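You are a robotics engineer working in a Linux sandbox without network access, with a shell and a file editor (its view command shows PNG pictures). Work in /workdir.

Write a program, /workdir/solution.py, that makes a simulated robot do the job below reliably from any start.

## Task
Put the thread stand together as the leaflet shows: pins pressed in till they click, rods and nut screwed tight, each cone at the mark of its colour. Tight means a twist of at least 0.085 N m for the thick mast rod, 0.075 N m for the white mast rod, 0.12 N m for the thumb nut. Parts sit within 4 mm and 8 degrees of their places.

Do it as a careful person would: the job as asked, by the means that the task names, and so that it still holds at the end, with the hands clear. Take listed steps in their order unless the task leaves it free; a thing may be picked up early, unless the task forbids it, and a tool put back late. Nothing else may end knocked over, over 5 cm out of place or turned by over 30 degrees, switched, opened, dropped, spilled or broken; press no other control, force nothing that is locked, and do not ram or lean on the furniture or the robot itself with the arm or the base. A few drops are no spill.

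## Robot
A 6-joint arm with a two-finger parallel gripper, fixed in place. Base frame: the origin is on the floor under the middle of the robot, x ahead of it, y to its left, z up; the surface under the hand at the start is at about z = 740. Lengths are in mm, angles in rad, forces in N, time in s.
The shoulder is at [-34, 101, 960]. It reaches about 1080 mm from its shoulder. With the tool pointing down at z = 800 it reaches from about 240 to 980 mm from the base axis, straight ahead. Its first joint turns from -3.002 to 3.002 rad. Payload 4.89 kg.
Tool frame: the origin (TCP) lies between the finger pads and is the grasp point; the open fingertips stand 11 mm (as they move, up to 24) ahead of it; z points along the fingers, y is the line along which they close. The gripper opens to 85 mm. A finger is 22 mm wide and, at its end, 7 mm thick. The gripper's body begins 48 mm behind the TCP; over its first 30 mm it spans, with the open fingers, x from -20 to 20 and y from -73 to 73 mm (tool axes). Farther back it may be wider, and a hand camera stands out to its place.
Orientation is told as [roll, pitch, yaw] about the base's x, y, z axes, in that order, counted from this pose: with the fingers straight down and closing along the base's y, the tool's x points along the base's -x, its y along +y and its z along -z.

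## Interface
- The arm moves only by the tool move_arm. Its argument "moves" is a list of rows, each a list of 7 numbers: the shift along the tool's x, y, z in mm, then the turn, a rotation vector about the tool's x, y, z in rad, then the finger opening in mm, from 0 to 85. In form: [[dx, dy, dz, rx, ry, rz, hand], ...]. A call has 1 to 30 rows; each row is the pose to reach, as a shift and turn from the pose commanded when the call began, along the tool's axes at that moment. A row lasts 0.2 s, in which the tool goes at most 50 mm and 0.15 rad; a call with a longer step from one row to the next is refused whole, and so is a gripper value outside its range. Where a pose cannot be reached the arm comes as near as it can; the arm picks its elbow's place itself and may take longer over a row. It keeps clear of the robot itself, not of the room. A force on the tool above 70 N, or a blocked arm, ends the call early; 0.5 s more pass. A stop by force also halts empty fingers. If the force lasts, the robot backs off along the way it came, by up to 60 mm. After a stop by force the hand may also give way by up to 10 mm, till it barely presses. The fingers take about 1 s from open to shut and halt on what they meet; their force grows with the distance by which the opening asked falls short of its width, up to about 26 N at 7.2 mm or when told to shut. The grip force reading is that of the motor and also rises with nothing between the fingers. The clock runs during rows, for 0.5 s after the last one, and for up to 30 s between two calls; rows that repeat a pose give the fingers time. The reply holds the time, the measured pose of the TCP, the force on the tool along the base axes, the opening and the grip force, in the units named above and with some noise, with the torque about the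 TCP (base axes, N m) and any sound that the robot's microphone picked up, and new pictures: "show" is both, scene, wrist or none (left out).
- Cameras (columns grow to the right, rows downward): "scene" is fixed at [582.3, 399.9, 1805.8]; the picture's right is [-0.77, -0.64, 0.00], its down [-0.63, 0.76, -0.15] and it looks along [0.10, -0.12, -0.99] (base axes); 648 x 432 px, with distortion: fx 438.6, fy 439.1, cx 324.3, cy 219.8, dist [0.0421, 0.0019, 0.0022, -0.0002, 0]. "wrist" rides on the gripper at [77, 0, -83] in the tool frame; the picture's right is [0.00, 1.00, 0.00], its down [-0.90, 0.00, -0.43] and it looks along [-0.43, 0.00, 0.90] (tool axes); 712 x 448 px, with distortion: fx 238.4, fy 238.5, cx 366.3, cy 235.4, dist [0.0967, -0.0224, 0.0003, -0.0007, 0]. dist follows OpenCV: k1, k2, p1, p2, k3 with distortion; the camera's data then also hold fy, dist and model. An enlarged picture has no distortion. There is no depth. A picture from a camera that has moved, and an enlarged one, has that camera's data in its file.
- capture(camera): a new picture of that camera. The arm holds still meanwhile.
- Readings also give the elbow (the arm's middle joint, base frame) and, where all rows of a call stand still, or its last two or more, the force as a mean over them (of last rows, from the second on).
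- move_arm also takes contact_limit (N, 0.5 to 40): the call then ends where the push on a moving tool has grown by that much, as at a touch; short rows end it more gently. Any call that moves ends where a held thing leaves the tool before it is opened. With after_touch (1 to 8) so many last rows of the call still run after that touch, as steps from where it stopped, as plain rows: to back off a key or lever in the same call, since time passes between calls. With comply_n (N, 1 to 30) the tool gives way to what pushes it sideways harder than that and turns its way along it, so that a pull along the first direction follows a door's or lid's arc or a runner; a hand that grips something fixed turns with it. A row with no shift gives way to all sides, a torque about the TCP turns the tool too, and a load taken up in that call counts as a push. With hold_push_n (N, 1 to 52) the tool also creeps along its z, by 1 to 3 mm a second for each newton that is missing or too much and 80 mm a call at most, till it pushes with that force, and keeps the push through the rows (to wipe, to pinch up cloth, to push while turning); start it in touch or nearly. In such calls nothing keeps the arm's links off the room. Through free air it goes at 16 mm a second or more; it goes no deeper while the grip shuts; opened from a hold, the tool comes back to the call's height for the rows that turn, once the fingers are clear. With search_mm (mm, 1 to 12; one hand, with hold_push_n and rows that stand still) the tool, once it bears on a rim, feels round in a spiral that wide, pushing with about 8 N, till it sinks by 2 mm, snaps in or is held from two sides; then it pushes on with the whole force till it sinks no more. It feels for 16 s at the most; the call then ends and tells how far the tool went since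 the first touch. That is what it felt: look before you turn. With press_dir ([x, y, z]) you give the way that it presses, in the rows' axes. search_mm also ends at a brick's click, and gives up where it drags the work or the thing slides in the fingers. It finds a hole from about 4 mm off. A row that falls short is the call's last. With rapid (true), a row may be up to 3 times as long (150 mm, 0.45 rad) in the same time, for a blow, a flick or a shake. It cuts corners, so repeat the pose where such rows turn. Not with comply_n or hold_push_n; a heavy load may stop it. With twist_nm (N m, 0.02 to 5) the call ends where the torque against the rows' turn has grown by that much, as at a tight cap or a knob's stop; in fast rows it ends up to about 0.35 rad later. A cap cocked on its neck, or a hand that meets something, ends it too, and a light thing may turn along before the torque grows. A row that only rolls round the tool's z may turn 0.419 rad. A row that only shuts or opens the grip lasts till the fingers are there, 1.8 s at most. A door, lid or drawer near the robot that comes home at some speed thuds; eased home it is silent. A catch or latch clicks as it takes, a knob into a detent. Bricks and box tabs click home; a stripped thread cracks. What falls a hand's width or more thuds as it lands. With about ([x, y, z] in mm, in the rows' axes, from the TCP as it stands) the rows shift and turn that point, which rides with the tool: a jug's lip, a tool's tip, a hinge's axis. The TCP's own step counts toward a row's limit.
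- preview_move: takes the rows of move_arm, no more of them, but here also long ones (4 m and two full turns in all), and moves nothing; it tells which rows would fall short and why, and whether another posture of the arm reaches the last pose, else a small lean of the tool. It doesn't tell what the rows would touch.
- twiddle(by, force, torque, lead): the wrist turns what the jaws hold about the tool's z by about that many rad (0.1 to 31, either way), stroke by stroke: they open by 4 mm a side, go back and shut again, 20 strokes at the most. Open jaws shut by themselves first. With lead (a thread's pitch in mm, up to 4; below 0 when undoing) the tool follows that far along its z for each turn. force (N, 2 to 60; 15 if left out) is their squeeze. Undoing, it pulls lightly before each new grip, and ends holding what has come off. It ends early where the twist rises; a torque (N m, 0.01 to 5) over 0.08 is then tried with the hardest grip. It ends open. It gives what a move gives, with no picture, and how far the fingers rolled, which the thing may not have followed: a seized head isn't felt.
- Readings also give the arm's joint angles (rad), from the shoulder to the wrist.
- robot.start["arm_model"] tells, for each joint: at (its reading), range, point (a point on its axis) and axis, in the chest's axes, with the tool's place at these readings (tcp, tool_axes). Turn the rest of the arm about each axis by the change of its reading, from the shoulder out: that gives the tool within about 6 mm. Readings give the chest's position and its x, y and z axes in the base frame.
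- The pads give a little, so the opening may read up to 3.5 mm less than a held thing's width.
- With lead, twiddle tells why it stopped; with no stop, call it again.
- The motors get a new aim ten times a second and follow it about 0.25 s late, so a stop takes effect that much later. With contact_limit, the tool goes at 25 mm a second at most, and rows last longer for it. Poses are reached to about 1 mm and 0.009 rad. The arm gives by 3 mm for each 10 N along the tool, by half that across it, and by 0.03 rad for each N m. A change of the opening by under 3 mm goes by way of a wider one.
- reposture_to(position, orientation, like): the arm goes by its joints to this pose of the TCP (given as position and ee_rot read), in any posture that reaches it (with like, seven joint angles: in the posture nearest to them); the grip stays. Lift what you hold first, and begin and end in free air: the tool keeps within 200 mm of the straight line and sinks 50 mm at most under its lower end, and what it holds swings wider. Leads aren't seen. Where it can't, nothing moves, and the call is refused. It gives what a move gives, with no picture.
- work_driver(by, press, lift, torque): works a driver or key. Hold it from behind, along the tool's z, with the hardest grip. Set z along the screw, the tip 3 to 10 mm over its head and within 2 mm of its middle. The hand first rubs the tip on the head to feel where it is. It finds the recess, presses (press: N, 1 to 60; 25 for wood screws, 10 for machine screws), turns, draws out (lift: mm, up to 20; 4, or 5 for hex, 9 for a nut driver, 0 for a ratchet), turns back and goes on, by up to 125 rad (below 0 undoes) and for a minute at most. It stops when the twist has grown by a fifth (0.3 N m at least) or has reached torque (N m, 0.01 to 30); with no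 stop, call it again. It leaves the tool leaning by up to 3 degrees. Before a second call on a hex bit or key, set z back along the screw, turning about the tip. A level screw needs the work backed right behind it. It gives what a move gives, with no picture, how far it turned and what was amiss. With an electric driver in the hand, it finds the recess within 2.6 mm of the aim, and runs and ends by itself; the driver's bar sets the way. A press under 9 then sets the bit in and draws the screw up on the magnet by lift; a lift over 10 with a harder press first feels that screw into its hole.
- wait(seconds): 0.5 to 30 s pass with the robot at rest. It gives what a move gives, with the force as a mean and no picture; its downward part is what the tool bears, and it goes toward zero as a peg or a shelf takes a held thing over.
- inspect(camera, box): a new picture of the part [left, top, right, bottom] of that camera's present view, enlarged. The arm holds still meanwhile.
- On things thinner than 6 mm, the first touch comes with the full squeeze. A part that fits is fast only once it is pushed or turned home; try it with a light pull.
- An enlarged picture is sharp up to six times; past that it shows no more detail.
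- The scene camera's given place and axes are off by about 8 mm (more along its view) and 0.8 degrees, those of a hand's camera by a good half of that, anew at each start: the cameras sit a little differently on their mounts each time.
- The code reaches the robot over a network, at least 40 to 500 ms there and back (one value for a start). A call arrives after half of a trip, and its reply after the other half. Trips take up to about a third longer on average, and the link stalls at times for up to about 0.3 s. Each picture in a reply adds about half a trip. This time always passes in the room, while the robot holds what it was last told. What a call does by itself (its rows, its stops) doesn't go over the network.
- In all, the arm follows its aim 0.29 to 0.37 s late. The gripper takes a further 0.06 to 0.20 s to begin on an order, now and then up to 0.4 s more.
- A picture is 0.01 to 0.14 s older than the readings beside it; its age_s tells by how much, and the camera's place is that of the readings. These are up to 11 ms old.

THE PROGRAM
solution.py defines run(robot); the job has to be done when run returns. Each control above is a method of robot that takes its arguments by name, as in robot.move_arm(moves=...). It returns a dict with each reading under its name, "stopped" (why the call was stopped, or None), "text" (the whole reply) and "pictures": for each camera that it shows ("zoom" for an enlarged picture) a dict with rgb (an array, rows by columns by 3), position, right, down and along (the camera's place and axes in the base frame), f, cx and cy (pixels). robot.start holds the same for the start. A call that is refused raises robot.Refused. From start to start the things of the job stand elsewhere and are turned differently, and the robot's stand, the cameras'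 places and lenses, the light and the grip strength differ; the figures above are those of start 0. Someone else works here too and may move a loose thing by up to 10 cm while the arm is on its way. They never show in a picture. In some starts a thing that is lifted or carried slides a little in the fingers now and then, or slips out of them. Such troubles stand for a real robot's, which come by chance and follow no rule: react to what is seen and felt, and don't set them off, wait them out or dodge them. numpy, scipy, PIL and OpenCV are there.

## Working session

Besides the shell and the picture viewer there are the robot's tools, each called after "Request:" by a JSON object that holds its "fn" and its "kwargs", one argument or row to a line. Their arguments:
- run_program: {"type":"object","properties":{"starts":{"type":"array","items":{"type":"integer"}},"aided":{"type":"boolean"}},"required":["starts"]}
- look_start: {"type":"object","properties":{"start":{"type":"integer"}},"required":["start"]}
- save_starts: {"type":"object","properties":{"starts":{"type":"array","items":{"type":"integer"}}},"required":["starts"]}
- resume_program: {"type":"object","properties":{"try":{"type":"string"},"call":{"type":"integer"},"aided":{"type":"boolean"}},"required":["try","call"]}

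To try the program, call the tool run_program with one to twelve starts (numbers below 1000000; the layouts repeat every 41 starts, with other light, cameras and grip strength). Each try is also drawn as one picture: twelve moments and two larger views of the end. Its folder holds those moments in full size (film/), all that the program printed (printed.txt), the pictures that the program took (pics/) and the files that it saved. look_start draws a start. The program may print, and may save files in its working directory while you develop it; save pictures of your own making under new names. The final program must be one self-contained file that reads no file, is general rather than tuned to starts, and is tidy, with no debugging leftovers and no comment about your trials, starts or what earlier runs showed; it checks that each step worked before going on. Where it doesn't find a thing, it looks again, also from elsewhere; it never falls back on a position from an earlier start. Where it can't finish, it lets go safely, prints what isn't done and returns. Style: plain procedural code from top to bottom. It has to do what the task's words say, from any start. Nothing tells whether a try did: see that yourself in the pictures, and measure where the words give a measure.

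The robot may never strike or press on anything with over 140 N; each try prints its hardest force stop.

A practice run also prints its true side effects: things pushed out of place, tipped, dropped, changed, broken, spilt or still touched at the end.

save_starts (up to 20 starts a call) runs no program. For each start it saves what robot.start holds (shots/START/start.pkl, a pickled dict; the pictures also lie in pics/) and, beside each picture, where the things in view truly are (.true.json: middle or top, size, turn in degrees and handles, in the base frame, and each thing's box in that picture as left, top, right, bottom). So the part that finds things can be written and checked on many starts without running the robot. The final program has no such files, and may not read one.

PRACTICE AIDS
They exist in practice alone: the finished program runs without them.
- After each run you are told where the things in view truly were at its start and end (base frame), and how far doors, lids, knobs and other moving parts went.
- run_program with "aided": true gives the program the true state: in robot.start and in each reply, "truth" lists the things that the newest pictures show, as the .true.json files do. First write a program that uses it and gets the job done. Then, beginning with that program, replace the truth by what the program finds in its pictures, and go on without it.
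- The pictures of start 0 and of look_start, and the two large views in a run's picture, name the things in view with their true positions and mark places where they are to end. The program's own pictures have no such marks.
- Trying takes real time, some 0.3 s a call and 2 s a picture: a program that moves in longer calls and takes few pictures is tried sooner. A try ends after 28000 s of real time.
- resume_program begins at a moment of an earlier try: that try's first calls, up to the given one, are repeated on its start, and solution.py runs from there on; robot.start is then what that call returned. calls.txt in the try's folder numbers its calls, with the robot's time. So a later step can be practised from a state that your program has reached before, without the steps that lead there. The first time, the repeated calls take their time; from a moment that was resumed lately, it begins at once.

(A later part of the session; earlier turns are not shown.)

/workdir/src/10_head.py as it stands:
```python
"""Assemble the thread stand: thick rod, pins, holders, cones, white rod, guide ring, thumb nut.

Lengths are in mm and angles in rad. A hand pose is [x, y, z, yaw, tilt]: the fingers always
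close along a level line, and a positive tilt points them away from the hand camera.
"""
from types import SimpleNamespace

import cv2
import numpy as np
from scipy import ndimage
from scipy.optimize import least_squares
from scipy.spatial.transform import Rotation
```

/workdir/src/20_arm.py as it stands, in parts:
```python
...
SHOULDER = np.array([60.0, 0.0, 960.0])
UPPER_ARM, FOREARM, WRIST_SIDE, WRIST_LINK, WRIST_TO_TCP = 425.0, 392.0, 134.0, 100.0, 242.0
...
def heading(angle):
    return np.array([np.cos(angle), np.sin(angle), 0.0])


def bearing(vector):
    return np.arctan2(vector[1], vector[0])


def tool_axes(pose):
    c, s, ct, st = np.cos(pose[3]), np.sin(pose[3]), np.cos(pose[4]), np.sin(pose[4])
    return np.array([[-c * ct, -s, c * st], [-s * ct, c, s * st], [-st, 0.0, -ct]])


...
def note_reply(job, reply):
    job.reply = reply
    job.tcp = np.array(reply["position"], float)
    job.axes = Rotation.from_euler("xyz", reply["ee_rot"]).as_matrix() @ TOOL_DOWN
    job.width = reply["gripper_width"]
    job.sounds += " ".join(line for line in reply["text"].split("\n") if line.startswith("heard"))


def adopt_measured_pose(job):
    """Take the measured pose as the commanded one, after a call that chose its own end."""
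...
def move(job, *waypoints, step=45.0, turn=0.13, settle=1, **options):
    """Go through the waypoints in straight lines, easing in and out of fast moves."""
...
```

Request:
{"fn": "run_program", "kwargs": {
  "starts": [1,2,5,6,7,8,12,13,17,19],
  "aided": true
}}

```text
start 1: the program crashed; ended at 61 s after 56 calls; force stops 0; side effects: none; picture: runs/013_start1/film.png
truly, at the start (base frame, mm): thread stand base middle [678.0, 298.0, 754.0], turned -99.0 degrees; cone holder middle [679.0, 597.0, 758.0], turned -26.0 degrees; red thread cone middle [833.0, 550.0, 782.0], turned 73.0 degrees; cone holder middle [814.0, 400.0, 758.0], turned -64.0 degrees; green thread cone middle [908.0, 497.0, 782.0], turned -17.0 degrees; cone holder middle [549.0, 561.0, 758.0], turned 18.0 degrees; blue thread cone middle [761.0, 498.0, 782.0], turned -161.0 degrees; thread guide ring middle [466.0, 197.0, 746.0], turned -119.0 degrees; spool pin middle [584.0, 156.0, 780.0], turned -99.0 degrees; spool pin middle [629.0, 149.0, 780.0], turned -99.0 degrees; spool pin middle [673.0, 142.0, 780.0], turned -99.0 degrees; thick mast rod middle [727.0, 133.0, 793.0], turned -99.0 degrees; white mast rod middle [782.0, 124.0, 793.0], turned -99.0 degrees; thumb nut middle [821.0, 53.0, 748.0], turned 13.0 degrees; pink kit box right front ear middle [520.0, -123.0, 741.0], turned to -0.0 degrees (shut 90.0, open 0.0); pink kit box inner wall middle [626.0, -88.0, 741.0], turned to 0.0 degrees (shut 90.0, open 0.0)
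truly, at the end (base frame, mm): thread stand base middle [678.0, 298.0, 754.0], turned -99.0 degrees; cone holder middle [679.0, 597.0, 758.0], turned -26.0 degrees; red thread cone middle [833.0, 550.0, 782.0], turned 73.0 degrees; cone holder middle [814.0, 400.0, 758.0], turned -64.0 degrees; green thread cone middle [908.0, 497.0, 782.0], turned -17.0 degrees; cone holder middle [549.0, 561.0, 758.0], turned 18.0 degrees; blue thread cone middle [761.0, 498.0, 782.0], turned -161.0 degrees; thread guide ring middle [466.0, 197.0, 746.0], turned -119.0 degrees; spool pin middle [584.0, 156.0, 780.0], turned -99.0 degrees; spool pin middle [629.0, 149.0, 780.0], turned -99.0 degrees; spool pin middle [673.0, 142.0, 780.0], turned -99.0 degrees; thick mast rod middle [727.0, 133.0, 793.0], turned -99.0 degrees; white mast rod middle [782.0, 124.0, 793.0], turned -99.0 degrees; thumb nut middle [821.0, 53.0, 748.0], turned 13.0 degrees; pink kit box right front ear middle [520.0, -123.0, 741.0], turned to -0.0 degrees (shut 90.0, open 0.0); pink kit box front wall middle [618.0, -141.0, 741.0], turned to -0.0 degrees (shut 90.0, open 0.0)
truly, parts that move: pink kit box right front ear turns from 90 (shut) to 0 (open) degrees: -0 at the start, -0 to -0 on the way, -0 at the end; pink kit box inner wall turns from 90 (shut) to 0 (open) degrees: 0 at the start, 0 to 0 on the way, 0 at the end; pink kit box right side turns from 90 (shut) to 0 (open) degrees: -0 at the start, -0 to -0 on the way, -0 at the end; pink kit box left front ear turns from 90 (shut) to 0 (open) degrees: -0 at the start, -0 to -0 on the way, -0 at the end; pink kit box front wall turns from 90 (shut) to 0 (open) degrees: -0 at the start, -0 to -0 on the way, -0 at the end
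middle [697.9335557 340.1394748 740.       ] park (np.float64(0.06270604301981386), np.float64(-0.3101546599337904)) [np.float64(0.2), np.float64(0.1), np.float64(0.1), np.float64(0.1), np.float64(0.1), np.float64(0.1), np.float64(0.4), np.float64(3.9), np.float64(15.4), np.float64(24.5), np.float64(20.3), np.float64(8.9), np.float64(2.1), np.float64(0.1), np.float64(0.1), np.float64(0.1), np.float64(0.2), np.float64(0.2), np.float64(0.2)]
Traceback (most recent call last):
  File "solution.py", line 400, in run
    h=t['size'][2]/2
      ~^^^^^^^^
KeyError: 'size'

start 2: the program crashed; ended at 78 s after 53 calls; force stops 0; side effects: none; picture: runs/013_start2/film.png
truly, at the start (base frame, mm): thread stand base middle [318.0, 638.0, 754.0], turned -66.0 degrees; cone holder middle [183.0, 463.0, 758.0], turned -93.0 degrees; red thread cone middle [284.0, 981.0, 782.0], turned -65.0 degrees; cone holder middle [91.0, 709.0, 758.0], turned 18.0 degrees; green thread cone middle [236.0, 878.0, 782.0], turned -3.0 degrees; cone holder middle [93.0, 568.0, 758.0], turned -110.0 degrees; blue thread cone middle [108.0, 820.0, 782.0], turned -4.0 degrees; thread guide ring middle [287.0, 305.0, 746.0], turned 114.0 degrees; spool pin middle [353.0, 473.0, 780.0], turned -54.0 degrees; spool pin middle [389.0, 500.0, 780.0], turned -54.0 degrees; spool pin middle [426.0, 526.0, 780.0], turned -54.0 degrees; thick mast rod middle [470.0, 559.0, 793.0], turned -54.0 degrees; white mast rod middle [515.0, 591.0, 793.0], turned -54.0 degrees; thumb nut middle [610.0, 454.0, 748.0], turned -146.0 degrees; pin block middle [434.0, 532.0, 750.0], turned -54.0 degrees
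truly, at the end (base frame, mm): thread stand base middle [318.0, 638.0, 754.0], turned -66.0 degrees; cone holder middle [183.0, 463.0, 758.0], turned -93.0 degrees; red thread cone middle [284.0, 981.0, 782.0], turned -65.0 degrees; cone holder middle [91.0, 709.0, 758.0], turned 18.0 degrees; green thread cone middle [236.0, 878.0, 782.0], turned -3.0 degrees; cone holder middle [93.0, 568.0, 758.0], turned -110.0 degrees; blue thread cone middle [108.0, 820.0, 782.0], turned -4.0 degrees; thread guide ring middle [287.0, 305.0, 746.0], turned 114.0 degrees; spool pin middle [353.0, 473.0, 780.0], turned -54.0 degrees; spool pin middle [389.0, 500.0, 780.0], turned -54.0 degrees; spool pin middle [426.0, 526.0, 780.0], turned -54.0 degrees; thick mast rod middle [470.0, 559.0, 793.0], turned -54.0 degrees; white mast rod middle [515.0, 591.0, 793.0], turned -54.0 degrees; thumb nut middle [610.0, 454.0, 748.0], turned -146.0 degrees; pink kit box right side middle [565.0, 147.0, 741.0], turned to -0.0 degrees (shut 90.0, open 0.0); pink kit box right back ear middle [623.0, 67.0, 741.0], turned to 0.0 degrees (shut 90.0, open 0.0)
truly, parts that move: pink kit box right side turns from 90 (shut) to 0 (open) degrees: -0 at the start, -0 to -0 on the way, -0 at the end; pink kit box right front ear turns from 90 (shut) to 0 (open) degrees: -0 at the start, -0 to -0 on the way, -0 at the end; pink kit box inner wall turns from 90 (shut) to 0 (open) degrees: 0 at the start, 0 to 0 on the way, 0 at the end; pink kit box left front ear turns from 90 (shut) to 0 (open) degrees: -0 at the start, -0 to -0 on the way, -0 at the end; pink kit box right back ear turns from 90 (shut) to 0 (open) degrees: 0 at the start, 0 to 0 on the way, 0 at the end
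middle [259.12775129 631.42763972 740.        ] park (np.float64(0.005159879048913957), np.float64(0.2653069797752088)) [np.float64(0.1), np.float64(0.1), np.float64(0.0), np.float64(0.0), np.float64(0.0), np.float64(0.0), np.float64(0.3), np.float64(1.4), np.float64(4.6), np.float64(8.0), np.float64(7.5), np.float64(3.9), np.float64(1.3), np.float64(0.3), np.float64(0.2), np.float64(0.2), np.float64(0.2), np.float64(0.3), np.float64(0.3)]
Traceback (most recent call last):
  File "solution.py", line 400, in run
    h=t['size'][2]/2
      ~^^^^^^^^
KeyError: 'size'

start 5: the program ran to its end; ended at 59 s after 55 calls; force stops 0; side effects: none; picture: runs/013_start5/film.png
truly, at the start (base frame, mm): thread stand base middle [717.0, 283.0, 754.0], turned -121.0 degrees; cone holder middle [478.0, 380.0, 758.0], turned 20.0 degrees; red thread cone middle [841.0, 527.0, 782.0], turned 55.0 degrees; cone holder middle [964.0, 440.0, 758.0], turned 76.0 degrees; green thread cone middle [841.0, 416.0, 782.0], turned -28.0 degrees; cone holder middle [952.0, 511.0, 758.0], turned -150.0 degrees; blue thread cone middle [709.0, 551.0, 782.0], turned 165.0 degrees; thread guide ring middle [514.0, 54.0, 746.0], turned -115.0 degrees; spool pin middle [546.0, 143.0, 780.0], turned -105.0 degrees; spool pin middle [590.0, 131.0, 780.0], turned -105.0 degrees; spool pin middle [633.0, 119.0, 780.0], turned -105.0 degrees; thick mast rod middle [686.0, 105.0, 793.0], turned -105.0 degrees; white mast rod middle [739.0, 90.0, 793.0], turned -105.0 degrees; thumb nut middle [806.0, 31.0, 748.0], turned -73.0 degrees; pin block middle [643.0, 117.0, 750.0], turned -105.0 degrees
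truly, at the end (base frame, mm): thread stand base middle [717.0, 283.0, 754.0], turned -121.0 degrees; cone holder middle [478.0, 380.0, 758.0], turned 20.0 degrees; red thread cone middle [841.0, 527.0, 782.0], turned 55.0 degrees; cone holder middle [964.0, 440.0, 758.0], turned 76.0 degrees; green thread cone middle [841.0, 416.0, 782.0], turned -28.0 degrees; cone holder middle [952.0, 511.0, 758.0], turned -150.0 degrees; blue thread cone middle [709.0, 551.0, 782.0], turned 165.0 degrees; thread guide ring middle [514.0, 54.0, 746.0], turned -115.0 degrees; spool pin middle [546.0, 143.0, 780.0], turned -105.0 degrees; spool pin middle [590.0, 131.0, 780.0], turned -105.0 degrees; spool pin middle [633.0, 119.0, 780.0], turned -105.0 degrees; thick mast rod middle [686.0, 105.0, 793.0], turned -105.0 degrees; white mast rod middle [739.0, 90.0, 793.0], turned -105.0 degrees; thumb nut middle [806.0, 31.0, 748.0], turned -73.0 degrees; pin block middle [643.0, 117.0, 750.0], turned -105.0 degrees; pink kit box inner wall middle [662.0, -124.0, 741.0], turned to 0.0 degrees (shut 90.0, open 0.0)
truly, parts that move: pink kit box inner wall turns from 90 (shut) to 0 (open) degrees: 0 at the start, 0 to 0 on the way, 0 at the end; pink kit box right front ear turns from 90 (shut) to 0 (open) degrees: -0 at the start, -0 to -0 on the way, -0 at the end
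middle [696.08286458 298.66828125 740.        ] park (np.float64(0.0722080769043765), np.float64(1.0389865393081132)) [np.float64(0.2), np.float64(0.1), np.float64(0.1), np.float64(0.1), np.float64(0.1), np.float64(0.2), np.float64(2.0), np.float64(7.8), np.float64(13.0), np.float64(11.0), np.float64(5.3), np.float64(1.1), np.float64(0.1), np.float64(0.1), np.float64(0.1), np.float64(0.1), np.float64(0.2), np.float64(0.2), np.float64(0.2)]

start 6: the program ran to its end; ended at 70 s after 56 calls; force stops 0; side effects: none; picture: runs/013_start6/film.png
truly, at the start (base frame, mm): thread stand base middle [188.0, -456.0, 754.0], turned 46.0 degrees; cone holder middle [481.0, -681.0, 758.0], turned 165.0 degrees; red thread cone middle [383.0, -767.0, 782.0], turned -87.0 degrees; cone holder middle [451.0, -832.0, 758.0], turned -41.0 degrees; green thread cone middle [256.0, -772.0, 782.0], turned 144.0 degrees; cone holder middle [302.0, -634.0, 758.0], turned -29.0 degrees; blue thread cone middle [492.0, -550.0, 782.0], turned 126.0 degrees; thread guide ring middle [-23.0, -562.0, 746.0], turned -50.0 degrees; spool pin middle [106.0, -665.0, 780.0], turned 146.0 degrees; spool pin middle [80.0, -702.0, 780.0], turned 146.0 degrees; spool pin middle [55.0, -740.0, 780.0], turned 146.0 degrees; thick mast rod middle [24.0, -785.0, 793.0], turned 146.0 degrees; white mast rod middle [-6.0, -831.0, 793.0], turned 146.0 degrees; thumb nut middle [-67.0, -743.0, 748.0], turned -113.0 degrees; pin block middle [50.0, -748.0, 750.0], turned 146.0 degrees
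truly, at the end (base frame, mm): thread stand base middle [188.0, -456.0, 754.0], turned 46.0 degrees; cone holder middle [481.0, -681.0, 758.0], turned 165.0 degrees; red thread cone middle [383.0, -767.0, 782.0], turned -87.0 degrees; cone holder middle [451.0, -832.0, 758.0], turned -41.0 degrees; green thread cone middle [256.0, -772.0, 782.0], turned 144.0 degrees; cone holder middle [302.0, -634.0, 758.0], turned -29.0 degrees; blue thread cone middle [492.0, -550.0, 782.0], turned 126.0 degrees; thread guide ring middle [-23.0, -562.0, 746.0], turned -50.0 degrees; spool pin middle [106.0, -665.0, 780.0], turned 146.0 degrees; spool pin middle [80.0, -702.0, 780.0], turned 146.0 degrees; spool pin middle [55.0, -740.0, 780.0], turned 146.0 degrees; thick mast rod middle [24.0, -785.0, 793.0], turned 146.0 degrees; white mast rod middle [-6.0, -831.0, 793.0], turned 146.0 degrees; thumb nut middle [-67.0, -743.0, 748.0], turned -113.0 degrees; pin block middle [50.0, -748.0, 750.0], turned 146.0 degrees; pink kit box inner wall middle [-159.0, -626.0, 741.0], turned to 0.0 degrees (shut 90.0, open 0.0)
truly, parts that move: pink kit box inner wall turns from 90 (shut) to 0 (open) degrees: 0 at the start, 0 to 0 on the way, 0 at the end; pink kit box right front ear turns from 90 (shut) to 0 (open) degrees: -0 at the start, -0 to -0 on the way, -0 at the end
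middle [ 264.50591746 -563.13737609  740.        ] park (np.float64(0.006064332402100664), np.float64(0.377549094285355)) [np.float64(0.3), np.float64(0.3), np.float64(0.2), np.float64(0.4), np.float64(2.1), np.float64(6.3), np.float64(10.5), np.float64(9.3), np.float64(4.3), np.float64(1.4), np.float64(0.2), np.float64(0.1), np.float64(0.0), np.float64(0.0), np.float64(0.0), np.float64(0.0)]
thread guide ring out of reach

start 7: the program ran to its end; ended at 75 s after 55 calls; force stops 0; side effects: none; picture: runs/013_start7/film.png
truly, at the start (base frame, mm): thread stand base middle [642.0, 263.0, 754.0], turned -99.0 degrees; cone holder middle [481.0, 355.0, 758.0], turned 147.0 degrees; red thread cone middle [902.0, 495.0, 782.0], turned 162.0 degrees; cone holder middle [692.0, 506.0, 758.0], turned -115.0 degrees; green thread cone middle [827.0, 387.0, 782.0], turned -122.0 degrees; cone holder middle [556.0, 605.0, 758.0], turned 8.0 degrees; blue thread cone middle [605.0, 476.0, 782.0], turned 120.0 degrees; thread guide ring middle [371.0, 14.0, 746.0], turned -52.0 degrees; spool pin middle [550.0, 121.0, 780.0], turned -106.0 degrees; spool pin middle [593.0, 109.0, 780.0], turned -106.0 degrees; thick mast rod middle [646.0, 94.0, 793.0], turned -106.0 degrees; white mast rod middle [699.0, 79.0, 793.0], turned -106.0 degrees; thumb nut middle [837.0, -22.0, 748.0], turned -155.0 degrees
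truly, at the end (base frame, mm): thread stand base middle [642.0, 263.0, 754.0], turned -99.0 degrees; cone holder middle [481.0, 355.0, 758.0], turned 147.0 degrees; red thread cone middle [902.0, 495.0, 782.0], turned 162.0 degrees; cone holder middle [692.0, 506.0, 758.0], turned -115.0 degrees; green thread cone middle [827.0, 387.0, 782.0], turned -122.0 degrees; cone holder middle [556.0, 605.0, 758.0], turned 8.0 degrees; blue thread cone middle [605.0, 476.0, 782.0], turned 120.0 degrees; thread guide ring middle [371.0, 14.0, 746.0], turned -52.0 degrees; spool pin middle [550.0, 121.0, 780.0], turned -106.0 degrees; spool pin middle [593.0, 109.0, 780.0], turned -106.0 degrees; thick mast rod middle [646.0, 94.0, 793.0], turned -106.0 degrees; white mast rod middle [699.0, 79.0, 793.0], turned -106.0 degrees; thumb nut middle [837.0, -22.0, 748.0], turned -155.0 degrees; pink kit box left front ear middle [682.0, -190.0, 741.0], turned to -0.0 degrees (shut 90.0, open 0.0); button tin middle [752.0, -241.0, 749.0], turned -99.0 degrees; thread stand leaflet middle [1001.0, 206.0, 873.0], turned -99.0 degrees
truly, parts that move: pink kit box inner wall turns from 90 (shut) to 0 (open) degrees: 0 at the start, 0 to 0 on the way, 0 at the end; pink kit box wall top turns from 90 (shut) to 0 (open) degrees: -0 at the start, -0 to -0 on the way, -0 at the end; pink kit box right front ear turns from 90 (shut) to 0 (open) degrees: -0 at the start, -0 to -0 on the way, -0 at the end; pink kit box left front ear turns from 90 (shut) to 0 (open) degrees: -0 at the start, -0 to -0 on the way, -0 at the end
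middle [580.82826745 306.03670835 740.        ] park (np.float64(0.12143433583096493), np.float64(1.5312491285739975)) [np.float64(0.5), np.float64(0.5), np.float64(0.5), np.float64(0.6), np.float64(0.3), np.float64(0.2), np.float64(1.8), np.float64(9.0), np.float64(20.4), np.float64(25.2), np.float64(19.2), np.float64(8.5), np.float64(2.4), np.float64(0.2), np.float64(0.1), np.float64(0.1), np.float64(0.2), np.float64(0.2), np.float64(0.2)]

start 8: the program ran to its end; ended at 62 s after 55 calls; force stops 0; side effects: none; picture: runs/013_start8/film.png
truly, at the start (base frame, mm): thread stand base middle [565.0, -235.0, 754.0], turned 72.0 degrees; cone holder middle [916.0, -320.0, 758.0], turned 47.0 degrees; red thread cone middle [798.0, -297.0, 782.0], turned -105.0 degrees; cone holder middle [866.0, -227.0, 758.0], turned 108.0 degrees; green thread cone middle [777.0, -438.0, 782.0], turned -23.0 degrees; cone holder middle [773.0, -82.0, 758.0], turned -156.0 degrees; blue thread cone middle [753.0, -165.0, 782.0], turned 122.0 degrees; thread guide ring middle [354.0, -360.0, 746.0], turned -165.0 degrees; spool pin middle [517.0, -427.0, 780.0], turned -158.0 degrees; spool pin middle [534.0, -468.0, 780.0], turned -158.0 degrees; spool pin middle [550.0, -510.0, 780.0], turned -158.0 degrees; thick mast rod middle [571.0, -561.0, 793.0], turned -158.0 degrees; white mast rod middle [591.0, -612.0, 793.0], turned -158.0 degrees; thumb nut middle [554.0, -693.0, 748.0], turned -171.0 degrees
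truly, at the end (base frame, mm): thread stand base middle [565.0, -235.0, 754.0], turned 72.0 degrees; cone holder middle [916.0, -320.0, 758.0], turned 47.0 degrees; red thread cone middle [798.0, -297.0, 782.0], turned -105.0 degrees; cone holder middle [866.0, -227.0, 758.0], turned 108.0 degrees; green thread cone middle [777.0, -438.0, 782.0], turned -23.0 degrees; cone holder middle [773.0, -82.0, 758.0], turned -156.0 degrees; blue thread cone middle [753.0, -165.0, 782.0], turned 122.0 degrees; thread guide ring middle [354.0, -360.0, 746.0], turned -165.0 degrees; spool pin middle [517.0, -427.0, 780.0], turned -158.0 degrees; spool pin middle [534.0, -468.0, 780.0], turned -158.0 degrees; spool pin middle [550.0, -510.0, 780.0], turned -158.0 degrees; thick mast rod middle [571.0, -561.0, 793.0], turned -158.0 degrees; white mast rod middle [591.0, -612.0, 793.0], turned -158.0 degrees; thumb nut middle [554.0, -693.0, 748.0], turned -171.0 degrees; pin block middle [554.0, -520.0, 750.0], turned -158.0 degrees; pink kit box left front ear middle [348.0, -766.0, 741.0], turned to -0.0 degrees (shut 90.0, open 0.0)
truly, parts that move: pink kit box right front ear turns from 90 (shut) to 0 (open) degrees: -0 at the start, -0 to -0 on the way, -0 at the end; pink kit box inner wall turns from 90 (shut) to 0 (open) degrees: 0 at the start, 0 to 0 on the way, 0 at the end; pink kit box left front ear turns from 90 (shut) to 0 (open) degrees: -0 at the start, -0 to -0 on the way, -0 at the end
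middle [ 653.40032281 -362.56662968  740.        ] park (np.float64(0.006537308254741719), np.float64(0.25153268771693094)) [np.float64(0.3), np.float64(0.2), np.float64(0.2), np.float64(0.2), np.float64(0.2), np.float64(0.2), np.float64(0.4), np.float64(1.7), np.float64(5.7), np.float64(6.3), np.float64(4.3), np.float64(1.4), np.float64(0.2), np.float64(0.0), np.float64(0.0), np.float64(0.0), np.float64(0.1), np.float64(0.1), np.float64(0.1)]

start 12: the program crashed; ended at 71 s after 56 calls; force stops 0; side effects: none; picture: runs/013_start12/film.png
truly, at the start (base frame, mm): thread stand base middle [312.0, 650.0, 754.0], turned -60.0 degrees; cone holder middle [123.0, 620.0, 758.0], turned 12.0 degrees; red thread cone middle [250.0, 837.0, 782.0], turned -84.0 degrees; cone holder middle [119.0, 706.0, 758.0], turned -112.0 degrees; green thread cone middle [337.0, 958.0, 782.0], turned -128.0 degrees; cone holder middle [120.0, 551.0, 758.0], turned -50.0 degrees; blue thread cone middle [135.0, 839.0, 782.0], turned -97.0 degrees; thread guide ring middle [378.0, 298.0, 746.0], turned -150.0 degrees; spool pin middle [318.0, 469.0, 780.0], turned -62.0 degrees; spool pin middle [357.0, 490.0, 780.0], turned -62.0 degrees; spool pin middle [397.0, 511.0, 780.0], turned -62.0 degrees; thick mast rod middle [446.0, 537.0, 793.0], turned -62.0 degrees; white mast rod middle [494.0, 563.0, 793.0], turned -62.0 degrees; thumb nut middle [561.0, 456.0, 748.0], turned -21.0 degrees; pin block middle [406.0, 516.0, 750.0], turned -62.0 degrees; pink kit box inner wall middle [555.0, 331.0, 741.0], turned to 0.0 degrees (shut 90.0, open 0.0)
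truly, at the end (base frame, mm): thread stand base middle [312.0, 650.0, 754.0], turned -60.0 degrees; cone holder middle [123.0, 620.0, 758.0], turned 12.0 degrees; red thread cone middle [250.0, 837.0, 782.0], turned -84.0 degrees; cone holder middle [119.0, 706.0, 758.0], turned -112.0 degrees; green thread cone middle [337.0, 958.0, 782.0], turned -128.0 degrees; cone holder middle [120.0, 551.0, 758.0], turned -50.0 degrees; blue thread cone middle [135.0, 839.0, 782.0], turned -97.0 degrees; thread guide ring middle [378.0, 298.0, 746.0], turned -150.0 degrees; spool pin middle [318.0, 469.0, 780.0], turned -62.0 degrees; spool pin middle [357.0, 490.0, 780.0], turned -62.0 degrees; spool pin middle [397.0, 511.0, 780.0], turned -62.0 degrees; thick mast rod middle [446.0, 537.0, 793.0], turned -62.0 degrees; white mast rod middle [494.0, 563.0, 793.0], turned -62.0 degrees; thumb nut middle [561.0, 456.0, 748.0], turned -21.0 degrees; pink kit box right front ear middle [505.0, 230.0, 741.0], turned to -0.0 degrees (shut 90.0, open 0.0); pink kit box front wall middle [587.0, 287.0, 741.0], turned to -0.0 degrees (shut 90.0, open 0.0)
truly, parts that move: pink kit box inner wall turns from 90 (shut) to 0 (open) degrees: 0 at the start, 0 to 0 on the way, 0 at the end; pink kit box right front ear turns from 90 (shut) to 0 (open) degrees: -0 at the start, -0 to -0 on the way, -0 at the end; pink kit box right side turns from 90 (shut) to 0 (open) degrees: -0 at the start, -0 to -0 on the way, -0 at the end; pink kit box wall top turns from 90 (shut) to 0 (open) degrees: -0 at the start, -0 to -0 on the way, -0 at the end; pink kit box front wall turns from 90 (shut) to 0 (open) degrees: -0 at the start, -0 to -0 on the way, -0 at the end
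middle [302.5561922 606.1237589 740.       ] park (np.float64(0.0073232449052756665), np.float64(0.390138219317105)) [np.float64(0.1), np.float64(0.1), np.float64(0.1), np.float64(0.0), np.float64(0.0), np.float64(0.0), np.float64(0.3), np.float64(1.7), np.float64(5.5), np.float64(13.6), np.float64(18.6), np.float64(16.1), np.float64(7.2), np.float64(1.8), np.float64(0.4), np.float64(0.2), np.float64(0.2), np.float64(0.2), np.float64(0.3)]
Traceback (most recent call last):
  File "solution.py", line 400, in run
    h=t['size'][2]/2
      ~^^^^^^^^
KeyError: 'size'

start 13: the program crashed; ended at 57 s after 56 calls; force stops 0; side effects: none; picture: runs/013_start13/film.png
truly, at the start (base frame, mm): thread stand base middle [754.0, 379.0, 754.0], turned -103.0 degrees; cone holder middle [566.0, 493.0, 758.0], turned 75.0 degrees; red thread cone middle [924.0, 645.0, 782.0], turned -33.0 degrees; cone holder middle [593.0, 567.0, 758.0], turned -104.0 degrees; green thread cone middle [826.0, 628.0, 782.0], turned 19.0 degrees; cone holder middle [729.0, 664.0, 758.0], turned 142.0 degrees; blue thread cone middle [639.0, 657.0, 782.0], turned 159.0 degrees; thread guide ring middle [565.0, 113.0, 746.0], turned 81.0 degrees; spool pin middle [642.0, 238.0, 780.0], turned -112.0 degrees; spool pin middle [684.0, 221.0, 780.0], turned -112.0 degrees; spool pin middle [726.0, 204.0, 780.0], turned -112.0 degrees; thick mast rod middle [777.0, 184.0, 793.0], turned -112.0 degrees; white mast rod middle [828.0, 164.0, 793.0], turned -112.0 degrees; thumb nut middle [691.0, 166.0, 748.0], turned -111.0 degrees
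truly, at the end (base frame, mm): thread stand base middle [754.0, 379.0, 754.0], turned -103.0 degrees; cone holder middle [566.0, 493.0, 758.0], turned 75.0 degrees; red thread cone middle [924.0, 645.0, 782.0], turned -33.0 degrees; cone holder middle [593.0, 567.0, 758.0], turned -104.0 degrees; green thread cone middle [826.0, 628.0, 782.0], turned 19.0 degrees; cone holder middle [729.0, 664.0, 758.0], turned 142.0 degrees; blue thread cone middle [639.0, 657.0, 782.0], turned 159.0 degrees; thread guide ring middle [565.0, 113.0, 746.0], turned 81.0 degrees; spool pin middle [642.0, 238.0, 780.0], turned -112.0 degrees; spool pin middle [684.0, 221.0, 780.0], turned -112.0 degrees; spool pin middle [726.0, 204.0, 780.0], turned -112.0 degrees; thick mast rod middle [777.0, 184.0, 793.0], turned -112.0 degrees; white mast rod middle [828.0, 164.0, 793.0], turned -112.0 degrees; thumb nut middle [691.0, 166.0, 748.0], turned -111.0 degrees; pink kit box right front ear middle [590.0, -53.0, 741.0], turned to -0.0 degrees (shut 90.0, open 0.0); pink kit box front wall middle [689.0, -70.0, 741.0], turned to -0.0 degrees (shut 90.0, open 0.0)
truly, parts that move: pink kit box right front ear turns from 90 (shut) to 0 (open) degrees: -0 at the start, -0 to -0 on the way, -0 at the end; pink kit box right side turns from 90 (shut) to 0 (open) degrees: -0 at the start, -0 to -0 on the way, -0 at the end; pink kit box inner wall turns from 90 (shut) to 0 (open) degrees: 0 at the start, 0 to 0 on the way, 0 at the end; pink kit box front wall turns from 90 (shut) to 0 (open) degrees: -0 at the start, -0 to -0 on the way, -0 at the end
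middle [631.35294417 399.21399369 740.        ] park (np.float64(0.03070414239764446), np.float64(0.00986434628790378)) [np.float64(0.2), np.float64(0.1), np.float64(0.1), np.float64(0.1), np.float64(0.1), np.float64(0.1), np.float64(0.0), np.float64(0.3), np.float64(1.0), np.float64(2.3), np.float64(2.2), np.float64(0.7), np.float64(0.1), np.float64(0.1), np.float64(0.1), np.float64(0.1), np.float64(0.2), np.float64(0.2), np.float64(0.2)]
cal out of reach
Traceback (most recent call last):
  File "solution.py", line 400, in run
    h=t['size'][2]/2
      ~^^^^^^^^
KeyError: 'size'

start 17: the program crashed; ended at 70 s after 56 calls; force stops 0; side effects: none; picture: runs/013_start17/film.png
truly, at the start (base frame, mm): thread stand base middle [687.0, 353.0, 754.0], turned -107.0 degrees; cone holder middle [618.0, 642.0, 758.0], turned 162.0 degrees; red thread cone middle [822.0, 579.0, 782.0], turned -84.0 degrees; cone holder middle [904.0, 441.0, 758.0], turned 123.0 degrees; green thread cone middle [935.0, 587.0, 782.0], turned -141.0 degrees; cone holder middle [801.0, 492.0, 758.0], turned 21.0 degrees; blue thread cone middle [599.0, 528.0, 782.0], turned -79.0 degrees; thread guide ring middle [508.0, 103.0, 746.0], turned 109.0 degrees; spool pin middle [629.0, 188.0, 780.0], turned -101.0 degrees; spool pin middle [673.0, 179.0, 780.0], turned -101.0 degrees; spool pin middle [717.0, 170.0, 780.0], turned -101.0 degrees; thick mast rod middle [771.0, 159.0, 793.0], turned -101.0 degrees; white mast rod middle [825.0, 148.0, 793.0], turned -101.0 degrees; thumb nut middle [759.0, 75.0, 748.0], turned -131.0 degrees; pink kit box right front ear middle [555.0, -88.0, 741.0], turned to -0.0 degrees (shut 90.0, open 0.0); pink kit box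 inner wall middle [662.0, -53.0, 741.0], turned to 0.0 degrees (shut 90.0, open 0.0)
truly, at the end (base frame, mm): thread stand base middle [687.0, 353.0, 754.0], turned -107.0 degrees; cone holder middle [618.0, 642.0, 758.0], turned 162.0 degrees; red thread cone middle [822.0, 579.0, 782.0], turned -84.0 degrees; cone holder middle [904.0, 441.0, 758.0], turned 123.0 degrees; green thread cone middle [935.0, 587.0, 782.0], turned -141.0 degrees; cone holder middle [801.0, 492.0, 758.0], turned 21.0 degrees; blue thread cone middle [599.0, 528.0, 782.0], turned -79.0 degrees; thread guide ring middle [508.0, 103.0, 746.0], turned 109.0 degrees; spool pin middle [629.0, 188.0, 780.0], turned -101.0 degrees; spool pin middle [673.0, 179.0, 780.0], turned -101.0 degrees; spool pin middle [717.0, 170.0, 780.0], turned -101.0 degrees; thick mast rod middle [771.0, 159.0, 793.0], turned -101.0 degrees; white mast rod middle [825.0, 148.0, 793.0], turned -101.0 degrees; thumb nut middle [759.0, 75.0, 748.0], turned -131.0 degrees; pink kit box right side middle [539.0, -189.0, 741.0], turned to -0.0 degrees (shut 90.0, open 0.0); pink kit box right back ear middle [523.0, -288.0, 741.0], turned to 0.0 degrees (shut 90.0, open 0.0)
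truly, parts that move: pink kit box right front ear turns from 90 (shut) to 0 (open) degrees: -0 at the start, -0 to -0 on the way, -0 at the end; pink kit box inner wall turns from 90 (shut) to 0 (open) degrees: 0 at the start, 0 to 0 on the way, 0 at the end; pink kit box right side turns from 90 (shut) to 0 (open) degrees: -0 at the start, -0 to -0 on the way, -0 at the end; pink kit box right back ear turns from 90 (shut) to 0 (open) degrees: 0 at the start, 0 to 0 on the way, 0 at the end
middle [639.77915493 358.88117893 740.        ] park (np.float64(0.07626353421355192), np.float64(-0.4457295718711707)) [np.float64(0.2), np.float64(0.2), np.float64(0.2), np.float64(0.1), np.float64(0.1), np.float64(0.1), np.float64(2.5), np.float64(11.8), np.float64(22.7), np.float64(22.1), np.float64(10.7), np.float64(3.7), np.float64(0.3), np.float64(0.1), np.float64(0.1), np.float64(0.1), np.float64(0.2), np.float64(0.2), np.float64(0.2)]
Traceback (most recent call last):
  File "solution.py", line 400, in run
    h=t['size'][2]/2
      ~^^^^^^^^
KeyError: 'size'

start 19: the program crashed; ended at 71 s after 56 calls; force stops 0; side effects: none; picture: runs/013_start19/film.png
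truly, at the start (base frame, mm): thread stand base middle [278.0, 636.0, 754.0], turned -72.0 degrees; cone holder middle [107.0, 891.0, 758.0], turned -166.0 degrees; red thread cone middle [218.0, 936.0, 782.0], turned 138.0 degrees; cone holder middle [230.0, 832.0, 758.0], turned -58.0 degrees; green thread cone middle [335.0, 825.0, 782.0], turned 99.0 degrees; cone holder middle [303.0, 919.0, 758.0], turned -68.0 degrees; blue thread cone middle [86.0, 755.0, 782.0], turned 94.0 degrees; thread guide ring middle [268.0, 345.0, 746.0], turned -8.0 degrees; spool pin middle [379.0, 477.0, 780.0], turned -60.0 degrees; spool pin middle [418.0, 500.0, 780.0], turned -60.0 degrees; spool pin middle [457.0, 522.0, 780.0], turned -60.0 degrees; thick mast rod middle [504.0, 550.0, 793.0], turned -60.0 degrees; white mast rod middle [552.0, 578.0, 793.0], turned -60.0 degrees; thumb nut middle [547.0, 439.0, 748.0], turned -88.0 degrees
truly, at the end (base frame, mm): thread stand base middle [278.0, 636.0, 754.0], turned -72.0 degrees; cone holder middle [107.0, 891.0, 758.0], turned -166.0 degrees; red thread cone middle [218.0, 936.0, 782.0], turned 138.0 degrees; cone holder middle [230.0, 832.0, 758.0], turned -58.0 degrees; green thread cone middle [335.0, 825.0, 782.0], turned 99.0 degrees; cone holder middle [303.0, 919.0, 758.0], turned -68.0 degrees; blue thread cone middle [86.0, 755.0, 782.0], turned 94.0 degrees; thread guide ring middle [268.0, 345.0, 746.0], turned -8.0 degrees; spool pin middle [379.0, 477.0, 780.0], turned -60.0 degrees; spool pin middle [418.0, 500.0, 780.0], turned -60.0 degrees; spool pin middle [457.0, 522.0, 780.0], turned -60.0 degrees; thick mast rod middle [504.0, 550.0, 793.0], turned -60.0 degrees; white mast rod middle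 [552.0, 578.0, 793.0], turned -60.0 degrees; thumb nut middle [547.0, 439.0, 748.0], turned -88.0 degrees; pink kit box right side middle [565.0, 147.0, 741.0], turned to -0.0 degrees (shut 90.0, open 0.0); pink kit box right back ear middle [623.0, 67.0, 741.0], turned to 0.0 degrees (shut 90.0, open 0.0)
truly, parts that move: pink kit box right side turns from 90 (shut) to 0 (open) degrees: -0 at the start, -0 to -0 on the way, -0 at the end; pink kit box right front ear turns from 90 (shut) to 0 (open) degrees: -0 at the start, -0 to -0 on the way, -0 at the end; pink kit box inner wall turns from 90 (shut) to 0 (open) degrees: 0 at the start, 0 to 0 on the way, 0 at the end; pink kit box right back ear turns from 90 (shut) to 0 (open) degrees: 0 at the start, 0 to 0 on the way, 0 at the end
middle [368.05921986 640.46433041 740.        ] park (np.float64(0.0005563382741959333), np.float64(0.32246915300630774)) [np.float64(0.1), np.float64(0.1), np.float64(0.1), np.float64(0.0), np.float64(0.0), np.float64(0.0), np.float64(0.6), np.float64(6.2), np.float64(15.2), np.float64(16.6), np.float64(8.3), np.float64(2.5), np.float64(0.5), np.float64(0.2), np.float64(0.2), np.float64(0.2), np.float64(0.2), np.float64(0.2), np.float64(0.3)]
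Traceback (most recent call last):
  File "solution.py", line 400, in run
    h=t['size'][2]/2
      ~^^^^^^^^
KeyError: 'size'
```

```bash
cd /workdir; ls runs/013_start1/pics | tr '\n' ' '; cat runs/013_start1/pics/020_zoom.json; python3 -c "
import pickle
d=pickle.load(open('runs/013_start6/data.pkl','rb'))
for n,f,z,r in d['parts']:
    if 'ring' in n: print(r['text'])
"
```

```text
000_scene.json 000_scene.png 000_wrist.json 000_wrist.png 002_scene.json 002_scene.png 003_zoom.json 003_zoom.png 004_zoom.json 004_zoom.png 005_zoom.json 005_zoom.png 006_zoom.json 006_zoom.png 007_zoom.json 007_zoom.png 008_zoom.json 008_zoom.png 009_zoom.json 009_zoom.png 010_zoom.json 010_zoom.png 011_zoom.json 011_zoom.png 015_zoom.json 015_zoom.png 018_zoom.json 018_zoom.png 020_zoom.json 020_zoom.png 023_zoom.json 023_zoom.png 025_zoom.json 025_zoom.png 028_wrist.json 028_wrist.png 029_zoom.json 029_zoom.png 031_wrist.json 031_wrist.png 032_zoom.json 032_zoom.png 034_wrist.json 034_wrist.png 035_zoom.json 035_zoom.png 038_wrist.json 038_wrist.png 039_zoom.json 039_zoom.png 041_wrist.json 041_wrist.png 043_zoom.json 043_zoom.png 045_wrist.json 045_wrist.png 046_zoom.json 046_zoom.png 049_wrist.json 049_wrist.png 050_zoom.json 050_zoom.png 052_wrist.json 052_wrist.png 053_zoom.json 053_zoom.png 055_wrist.json 055_wrist.png 057_zoom.json 057_zoom.png 059_wrist.json 059_wrist.png 060_zoom.json 060_zoom.png 062_wrist.json 062_wrist.png 063_zoom.json 063_zoom.png {"position": [519.5, 227.4, 931.6], "right": [-0.248, 0.9688, -0.0018], "down": [0.675, 0.1741, 0.7171], "along": [0.695, 0.1766, -0.697], "f": 647.4, "cx": 273.1, "cy": 293.8, "age_s": 0.034}time_s: 58.8
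position: [8.9, -560.5, 880.1]
ee_rot: [0.0, -0.005, -1.899]
wrist_force: [-0.2, -0.4, 0.6]
ft_torque: [0.0, -0.04, 0.01]
gripper_width: 60.3
grasp_force: 0.0
joint angles: [-1.902, 0.326, 0.0, 1.906, 2.238, 1.571, -0.003]
elbow: [21.0, -129.9, 1363.0]
out of reach, approached as far as the arm can: row 12 (row 12: the arm would meet the robot's body; short by 17.0 mm and 0.035 rad)
joints allow a turn about the tool's z of: [2.967, -2.967]
chest position: [0.1, 0.0, 960.1]
chest axes: [[1.0, -0.0001, 0.0], [0.0001, 1.0, 0.0], [0.0, 0.0, 1.0]]
```

View /workdir/runs/013_start6/film.png

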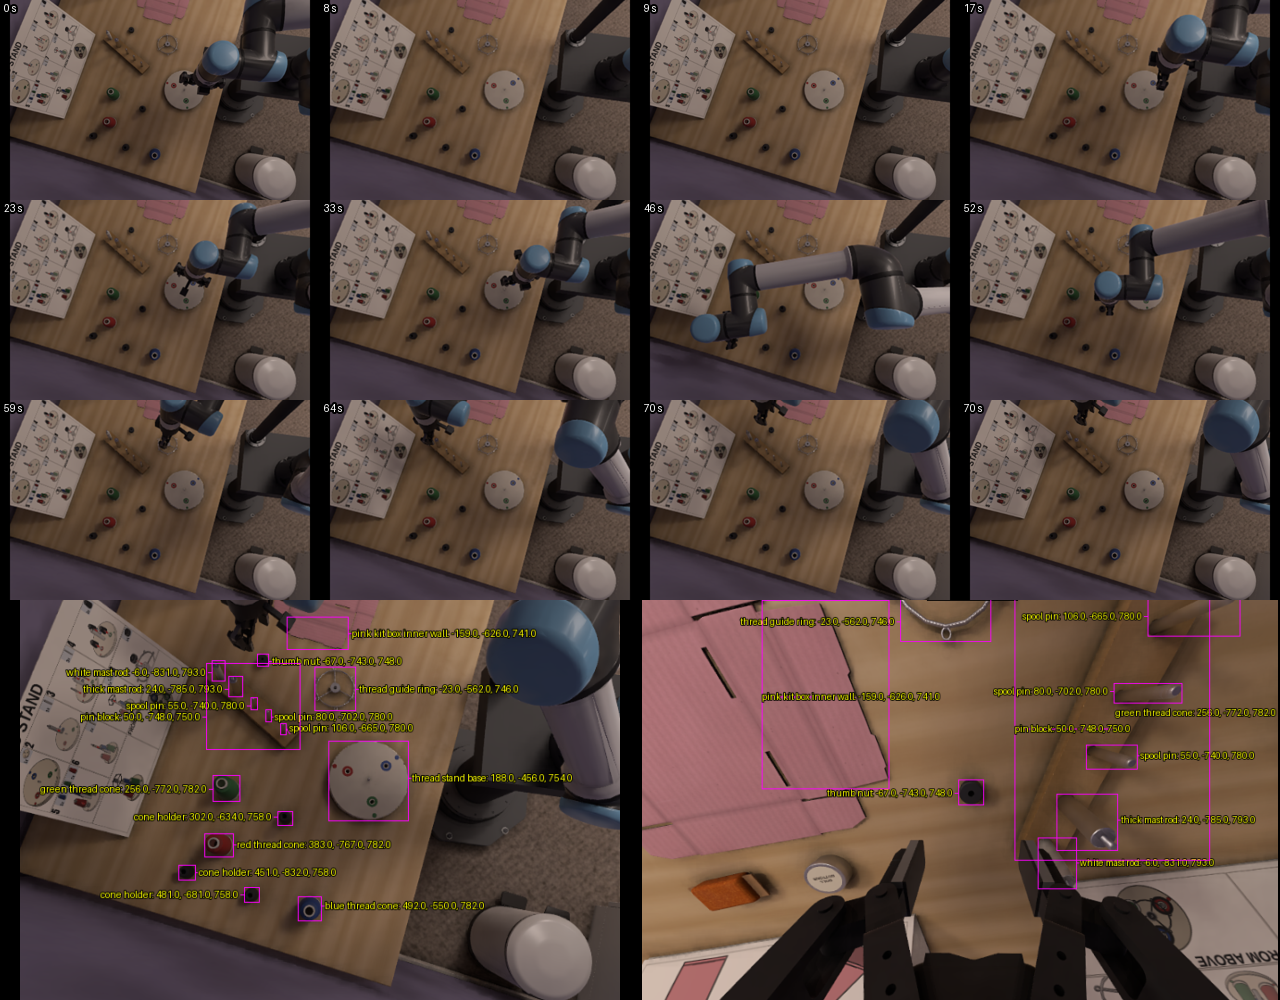

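```bash
cd /workdir && cat > dev/e10.py <<'EOF'

def run(robot):
    import re,pickle
    job = SimpleNamespace(robot=robot, sounds="", opening=85.0, mount=np.zeros(6), scene_mount=np.zeros(6))
    note_reply(job, robot.start); adopt_measured_pose(job); job.trust=12
    def prev(poses):
        rows = [[*(job.aim_axes.T @ (pose[:3] - job.aim)), *Rotation.from_matrix(job.aim_axes.T @ tool_axes(pose)).as_rotvec(), job.opening] for pose in poses]
        r=robot.preview_move(moves=np.round(rows,4).tolist()); return r['text']
    def P(r,a,z):
        p=np.array([*(SHOULDER+r*heading(a))[:2],z,0,0]); p[3]=a-np.arcsin(WRIST_SIDE/r); return p
    move(job,P(520,bearing(job.tcp-SHOULDER),1030)); move(job,*[P(520,a,1030) for a in np.linspace(bearing(job.tcp-SHOULDER),0,5)])
    out=[]
    for sign in (-1,1):
      for z in (770,880,1040):
        for r in (300,360,420,500,580,680,800):
            lo=0.5
            for stepa in (0.08,0.01):
                az=lo+stepa*np.arange(26 if stepa>0.05 else 9)
                pts=[P(r,sign*a,z) for a in np.linspace(0,lo,3)[:-1]]+[P(r,sign*a,z) for a in az]
                t=prev(pts); m=re.search(r'row (\d+)',t)
                if not m: k=None; break
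                k=int(m.group(1))-1
                if k<3: break
                lo=az[k-3]
            if k is not None: out.append((pts[k],t[t.find('('):][:70]))
    pickle.dump(out,open('pole.pkl','wb'))
EOF
cat src/10_head.py src/20_arm.py src/30_camera.py dev/e10.py > solution.py
```

```text
(no output)
```

Request:
{"fn": "run_program", "kwargs": {
  "starts": [6,14]
}}

```text
start 6: the program ran to its end; ended at 22 s after 71 calls; force stops 0; side effects: none; picture: runs/014_start6/film.png
truly, at the start (base frame, mm): thread stand base middle [188.0, -456.0, 754.0], turned 46.0 degrees; cone holder middle [481.0, -681.0, 758.0], turned 165.0 degrees; red thread cone middle [383.0, -767.0, 782.0], turned -87.0 degrees; cone holder middle [451.0, -832.0, 758.0], turned -41.0 degrees; green thread cone middle [256.0, -772.0, 782.0], turned 144.0 degrees; cone holder middle [302.0, -634.0, 758.0], turned -29.0 degrees; blue thread cone middle [492.0, -550.0, 782.0], turned 126.0 degrees; thread guide ring middle [-23.0, -562.0, 746.0], turned -50.0 degrees; spool pin middle [106.0, -665.0, 780.0], turned 146.0 degrees; spool pin middle [80.0, -702.0, 780.0], turned 146.0 degrees; spool pin middle [55.0, -740.0, 780.0], turned 146.0 degrees; thick mast rod middle [24.0, -785.0, 793.0], turned 146.0 degrees; white mast rod middle [-6.0, -831.0, 793.0], turned 146.0 degrees; thumb nut middle [-67.0, -743.0, 748.0], turned -113.0 degrees; pin block middle [50.0, -748.0, 750.0], turned 146.0 degrees
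truly, at the end (base frame, mm): thread stand base middle [188.0, -456.0, 754.0], turned 46.0 degrees; cone holder middle [481.0, -681.0, 758.0], turned 165.0 degrees; red thread cone middle [383.0, -767.0, 782.0], turned -87.0 degrees; cone holder middle [451.0, -832.0, 758.0], turned -41.0 degrees; green thread cone middle [256.0, -772.0, 782.0], turned 144.0 degrees; cone holder middle [302.0, -634.0, 758.0], turned -29.0 degrees; blue thread cone middle [492.0, -550.0, 782.0], turned 126.0 degrees; thread guide ring middle [-23.0, -562.0, 746.0], turned -50.0 degrees; spool pin middle [106.0, -665.0, 780.0], turned 146.0 degrees; spool pin middle [80.0, -702.0, 780.0], turned 146.0 degrees; spool pin middle [55.0, -740.0, 780.0], turned 146.0 degrees; thick mast rod middle [24.0, -785.0, 793.0], turned 146.0 degrees; white mast rod middle [-6.0, -831.0, 793.0], turned 146.0 degrees; thumb nut middle [-67.0, -743.0, 748.0], turned -113.0 degrees

start 14: the program ran to its end; ended at 25 s after 71 calls; force stops 0; side effects: none; picture: runs/014_start14/film.png
truly, at the start (base frame, mm): thread stand base middle [667.0, 173.0, 754.0], turned -115.0 degrees; cone holder middle [859.0, 389.0, 758.0], turned 19.0 degrees; red thread cone middle [710.0, 380.0, 782.0], turned -15.0 degrees; cone holder middle [771.0, 433.0, 758.0], turned 20.0 degrees; green thread cone middle [824.0, 304.0, 782.0], turned -108.0 degrees; cone holder middle [533.0, 87.0, 758.0], turned 1.0 degrees; blue thread cone middle [617.0, 455.0, 782.0], turned 163.0 degrees; thread guide ring middle [484.0, -71.0, 746.0], turned -22.0 degrees; spool pin middle [580.0, 29.0, 780.0], turned -105.0 degrees; spool pin middle [623.0, 17.0, 780.0], turned -105.0 degrees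; spool pin middle [667.0, 5.0, 780.0], turned -105.0 degrees; thick mast rod middle [720.0, -9.0, 793.0], turned -105.0 degrees; white mast rod middle [773.0, -24.0, 793.0], turned -105.0 degrees; thumb nut middle [808.0, -213.0, 748.0], turned 146.0 degrees; pin block middle [676.0, 3.0, 750.0], turned -105.0 degrees
truly, at the end (base frame, mm): thread stand base middle [667.0, 173.0, 754.0], turned -115.0 degrees; cone holder middle [859.0, 389.0, 758.0], turned 19.0 degrees; red thread cone middle [710.0, 380.0, 782.0], turned -15.0 degrees; cone holder middle [771.0, 433.0, 758.0], turned 20.0 degrees; green thread cone middle [824.0, 304.0, 782.0], turned -108.0 degrees; cone holder middle [533.0, 87.0, 758.0], turned 1.0 degrees; blue thread cone middle [617.0, 455.0, 782.0], turned 163.0 degrees; thread guide ring middle [484.0, -71.0, 746.0], turned -22.0 degrees; spool pin middle [580.0, 29.0, 780.0], turned -105.0 degrees; spool pin middle [623.0, 17.0, 780.0], turned -105.0 degrees; spool pin middle [667.0, 5.0, 780.0], turned -105.0 degrees; thick mast rod middle [720.0, -9.0, 793.0], turned -105.0 degrees; white mast rod middle [773.0, -24.0, 793.0], turned -105.0 degrees; thumb nut middle [808.0, -213.0, 748.0], turned 146.0 degrees; pin block middle [676.0, 3.0, 750.0], turned -105.0 degrees; pink kit box inner wall middle [626.0, -230.0, 741.0], turned to 0.0 degrees (shut 90.0, open 0.0)
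truly, parts that move: pink kit box inner wall turns from 90 (shut) to 0 (open) degrees: 0 at the start, 0 to 0 on the way, 0 at the end
```

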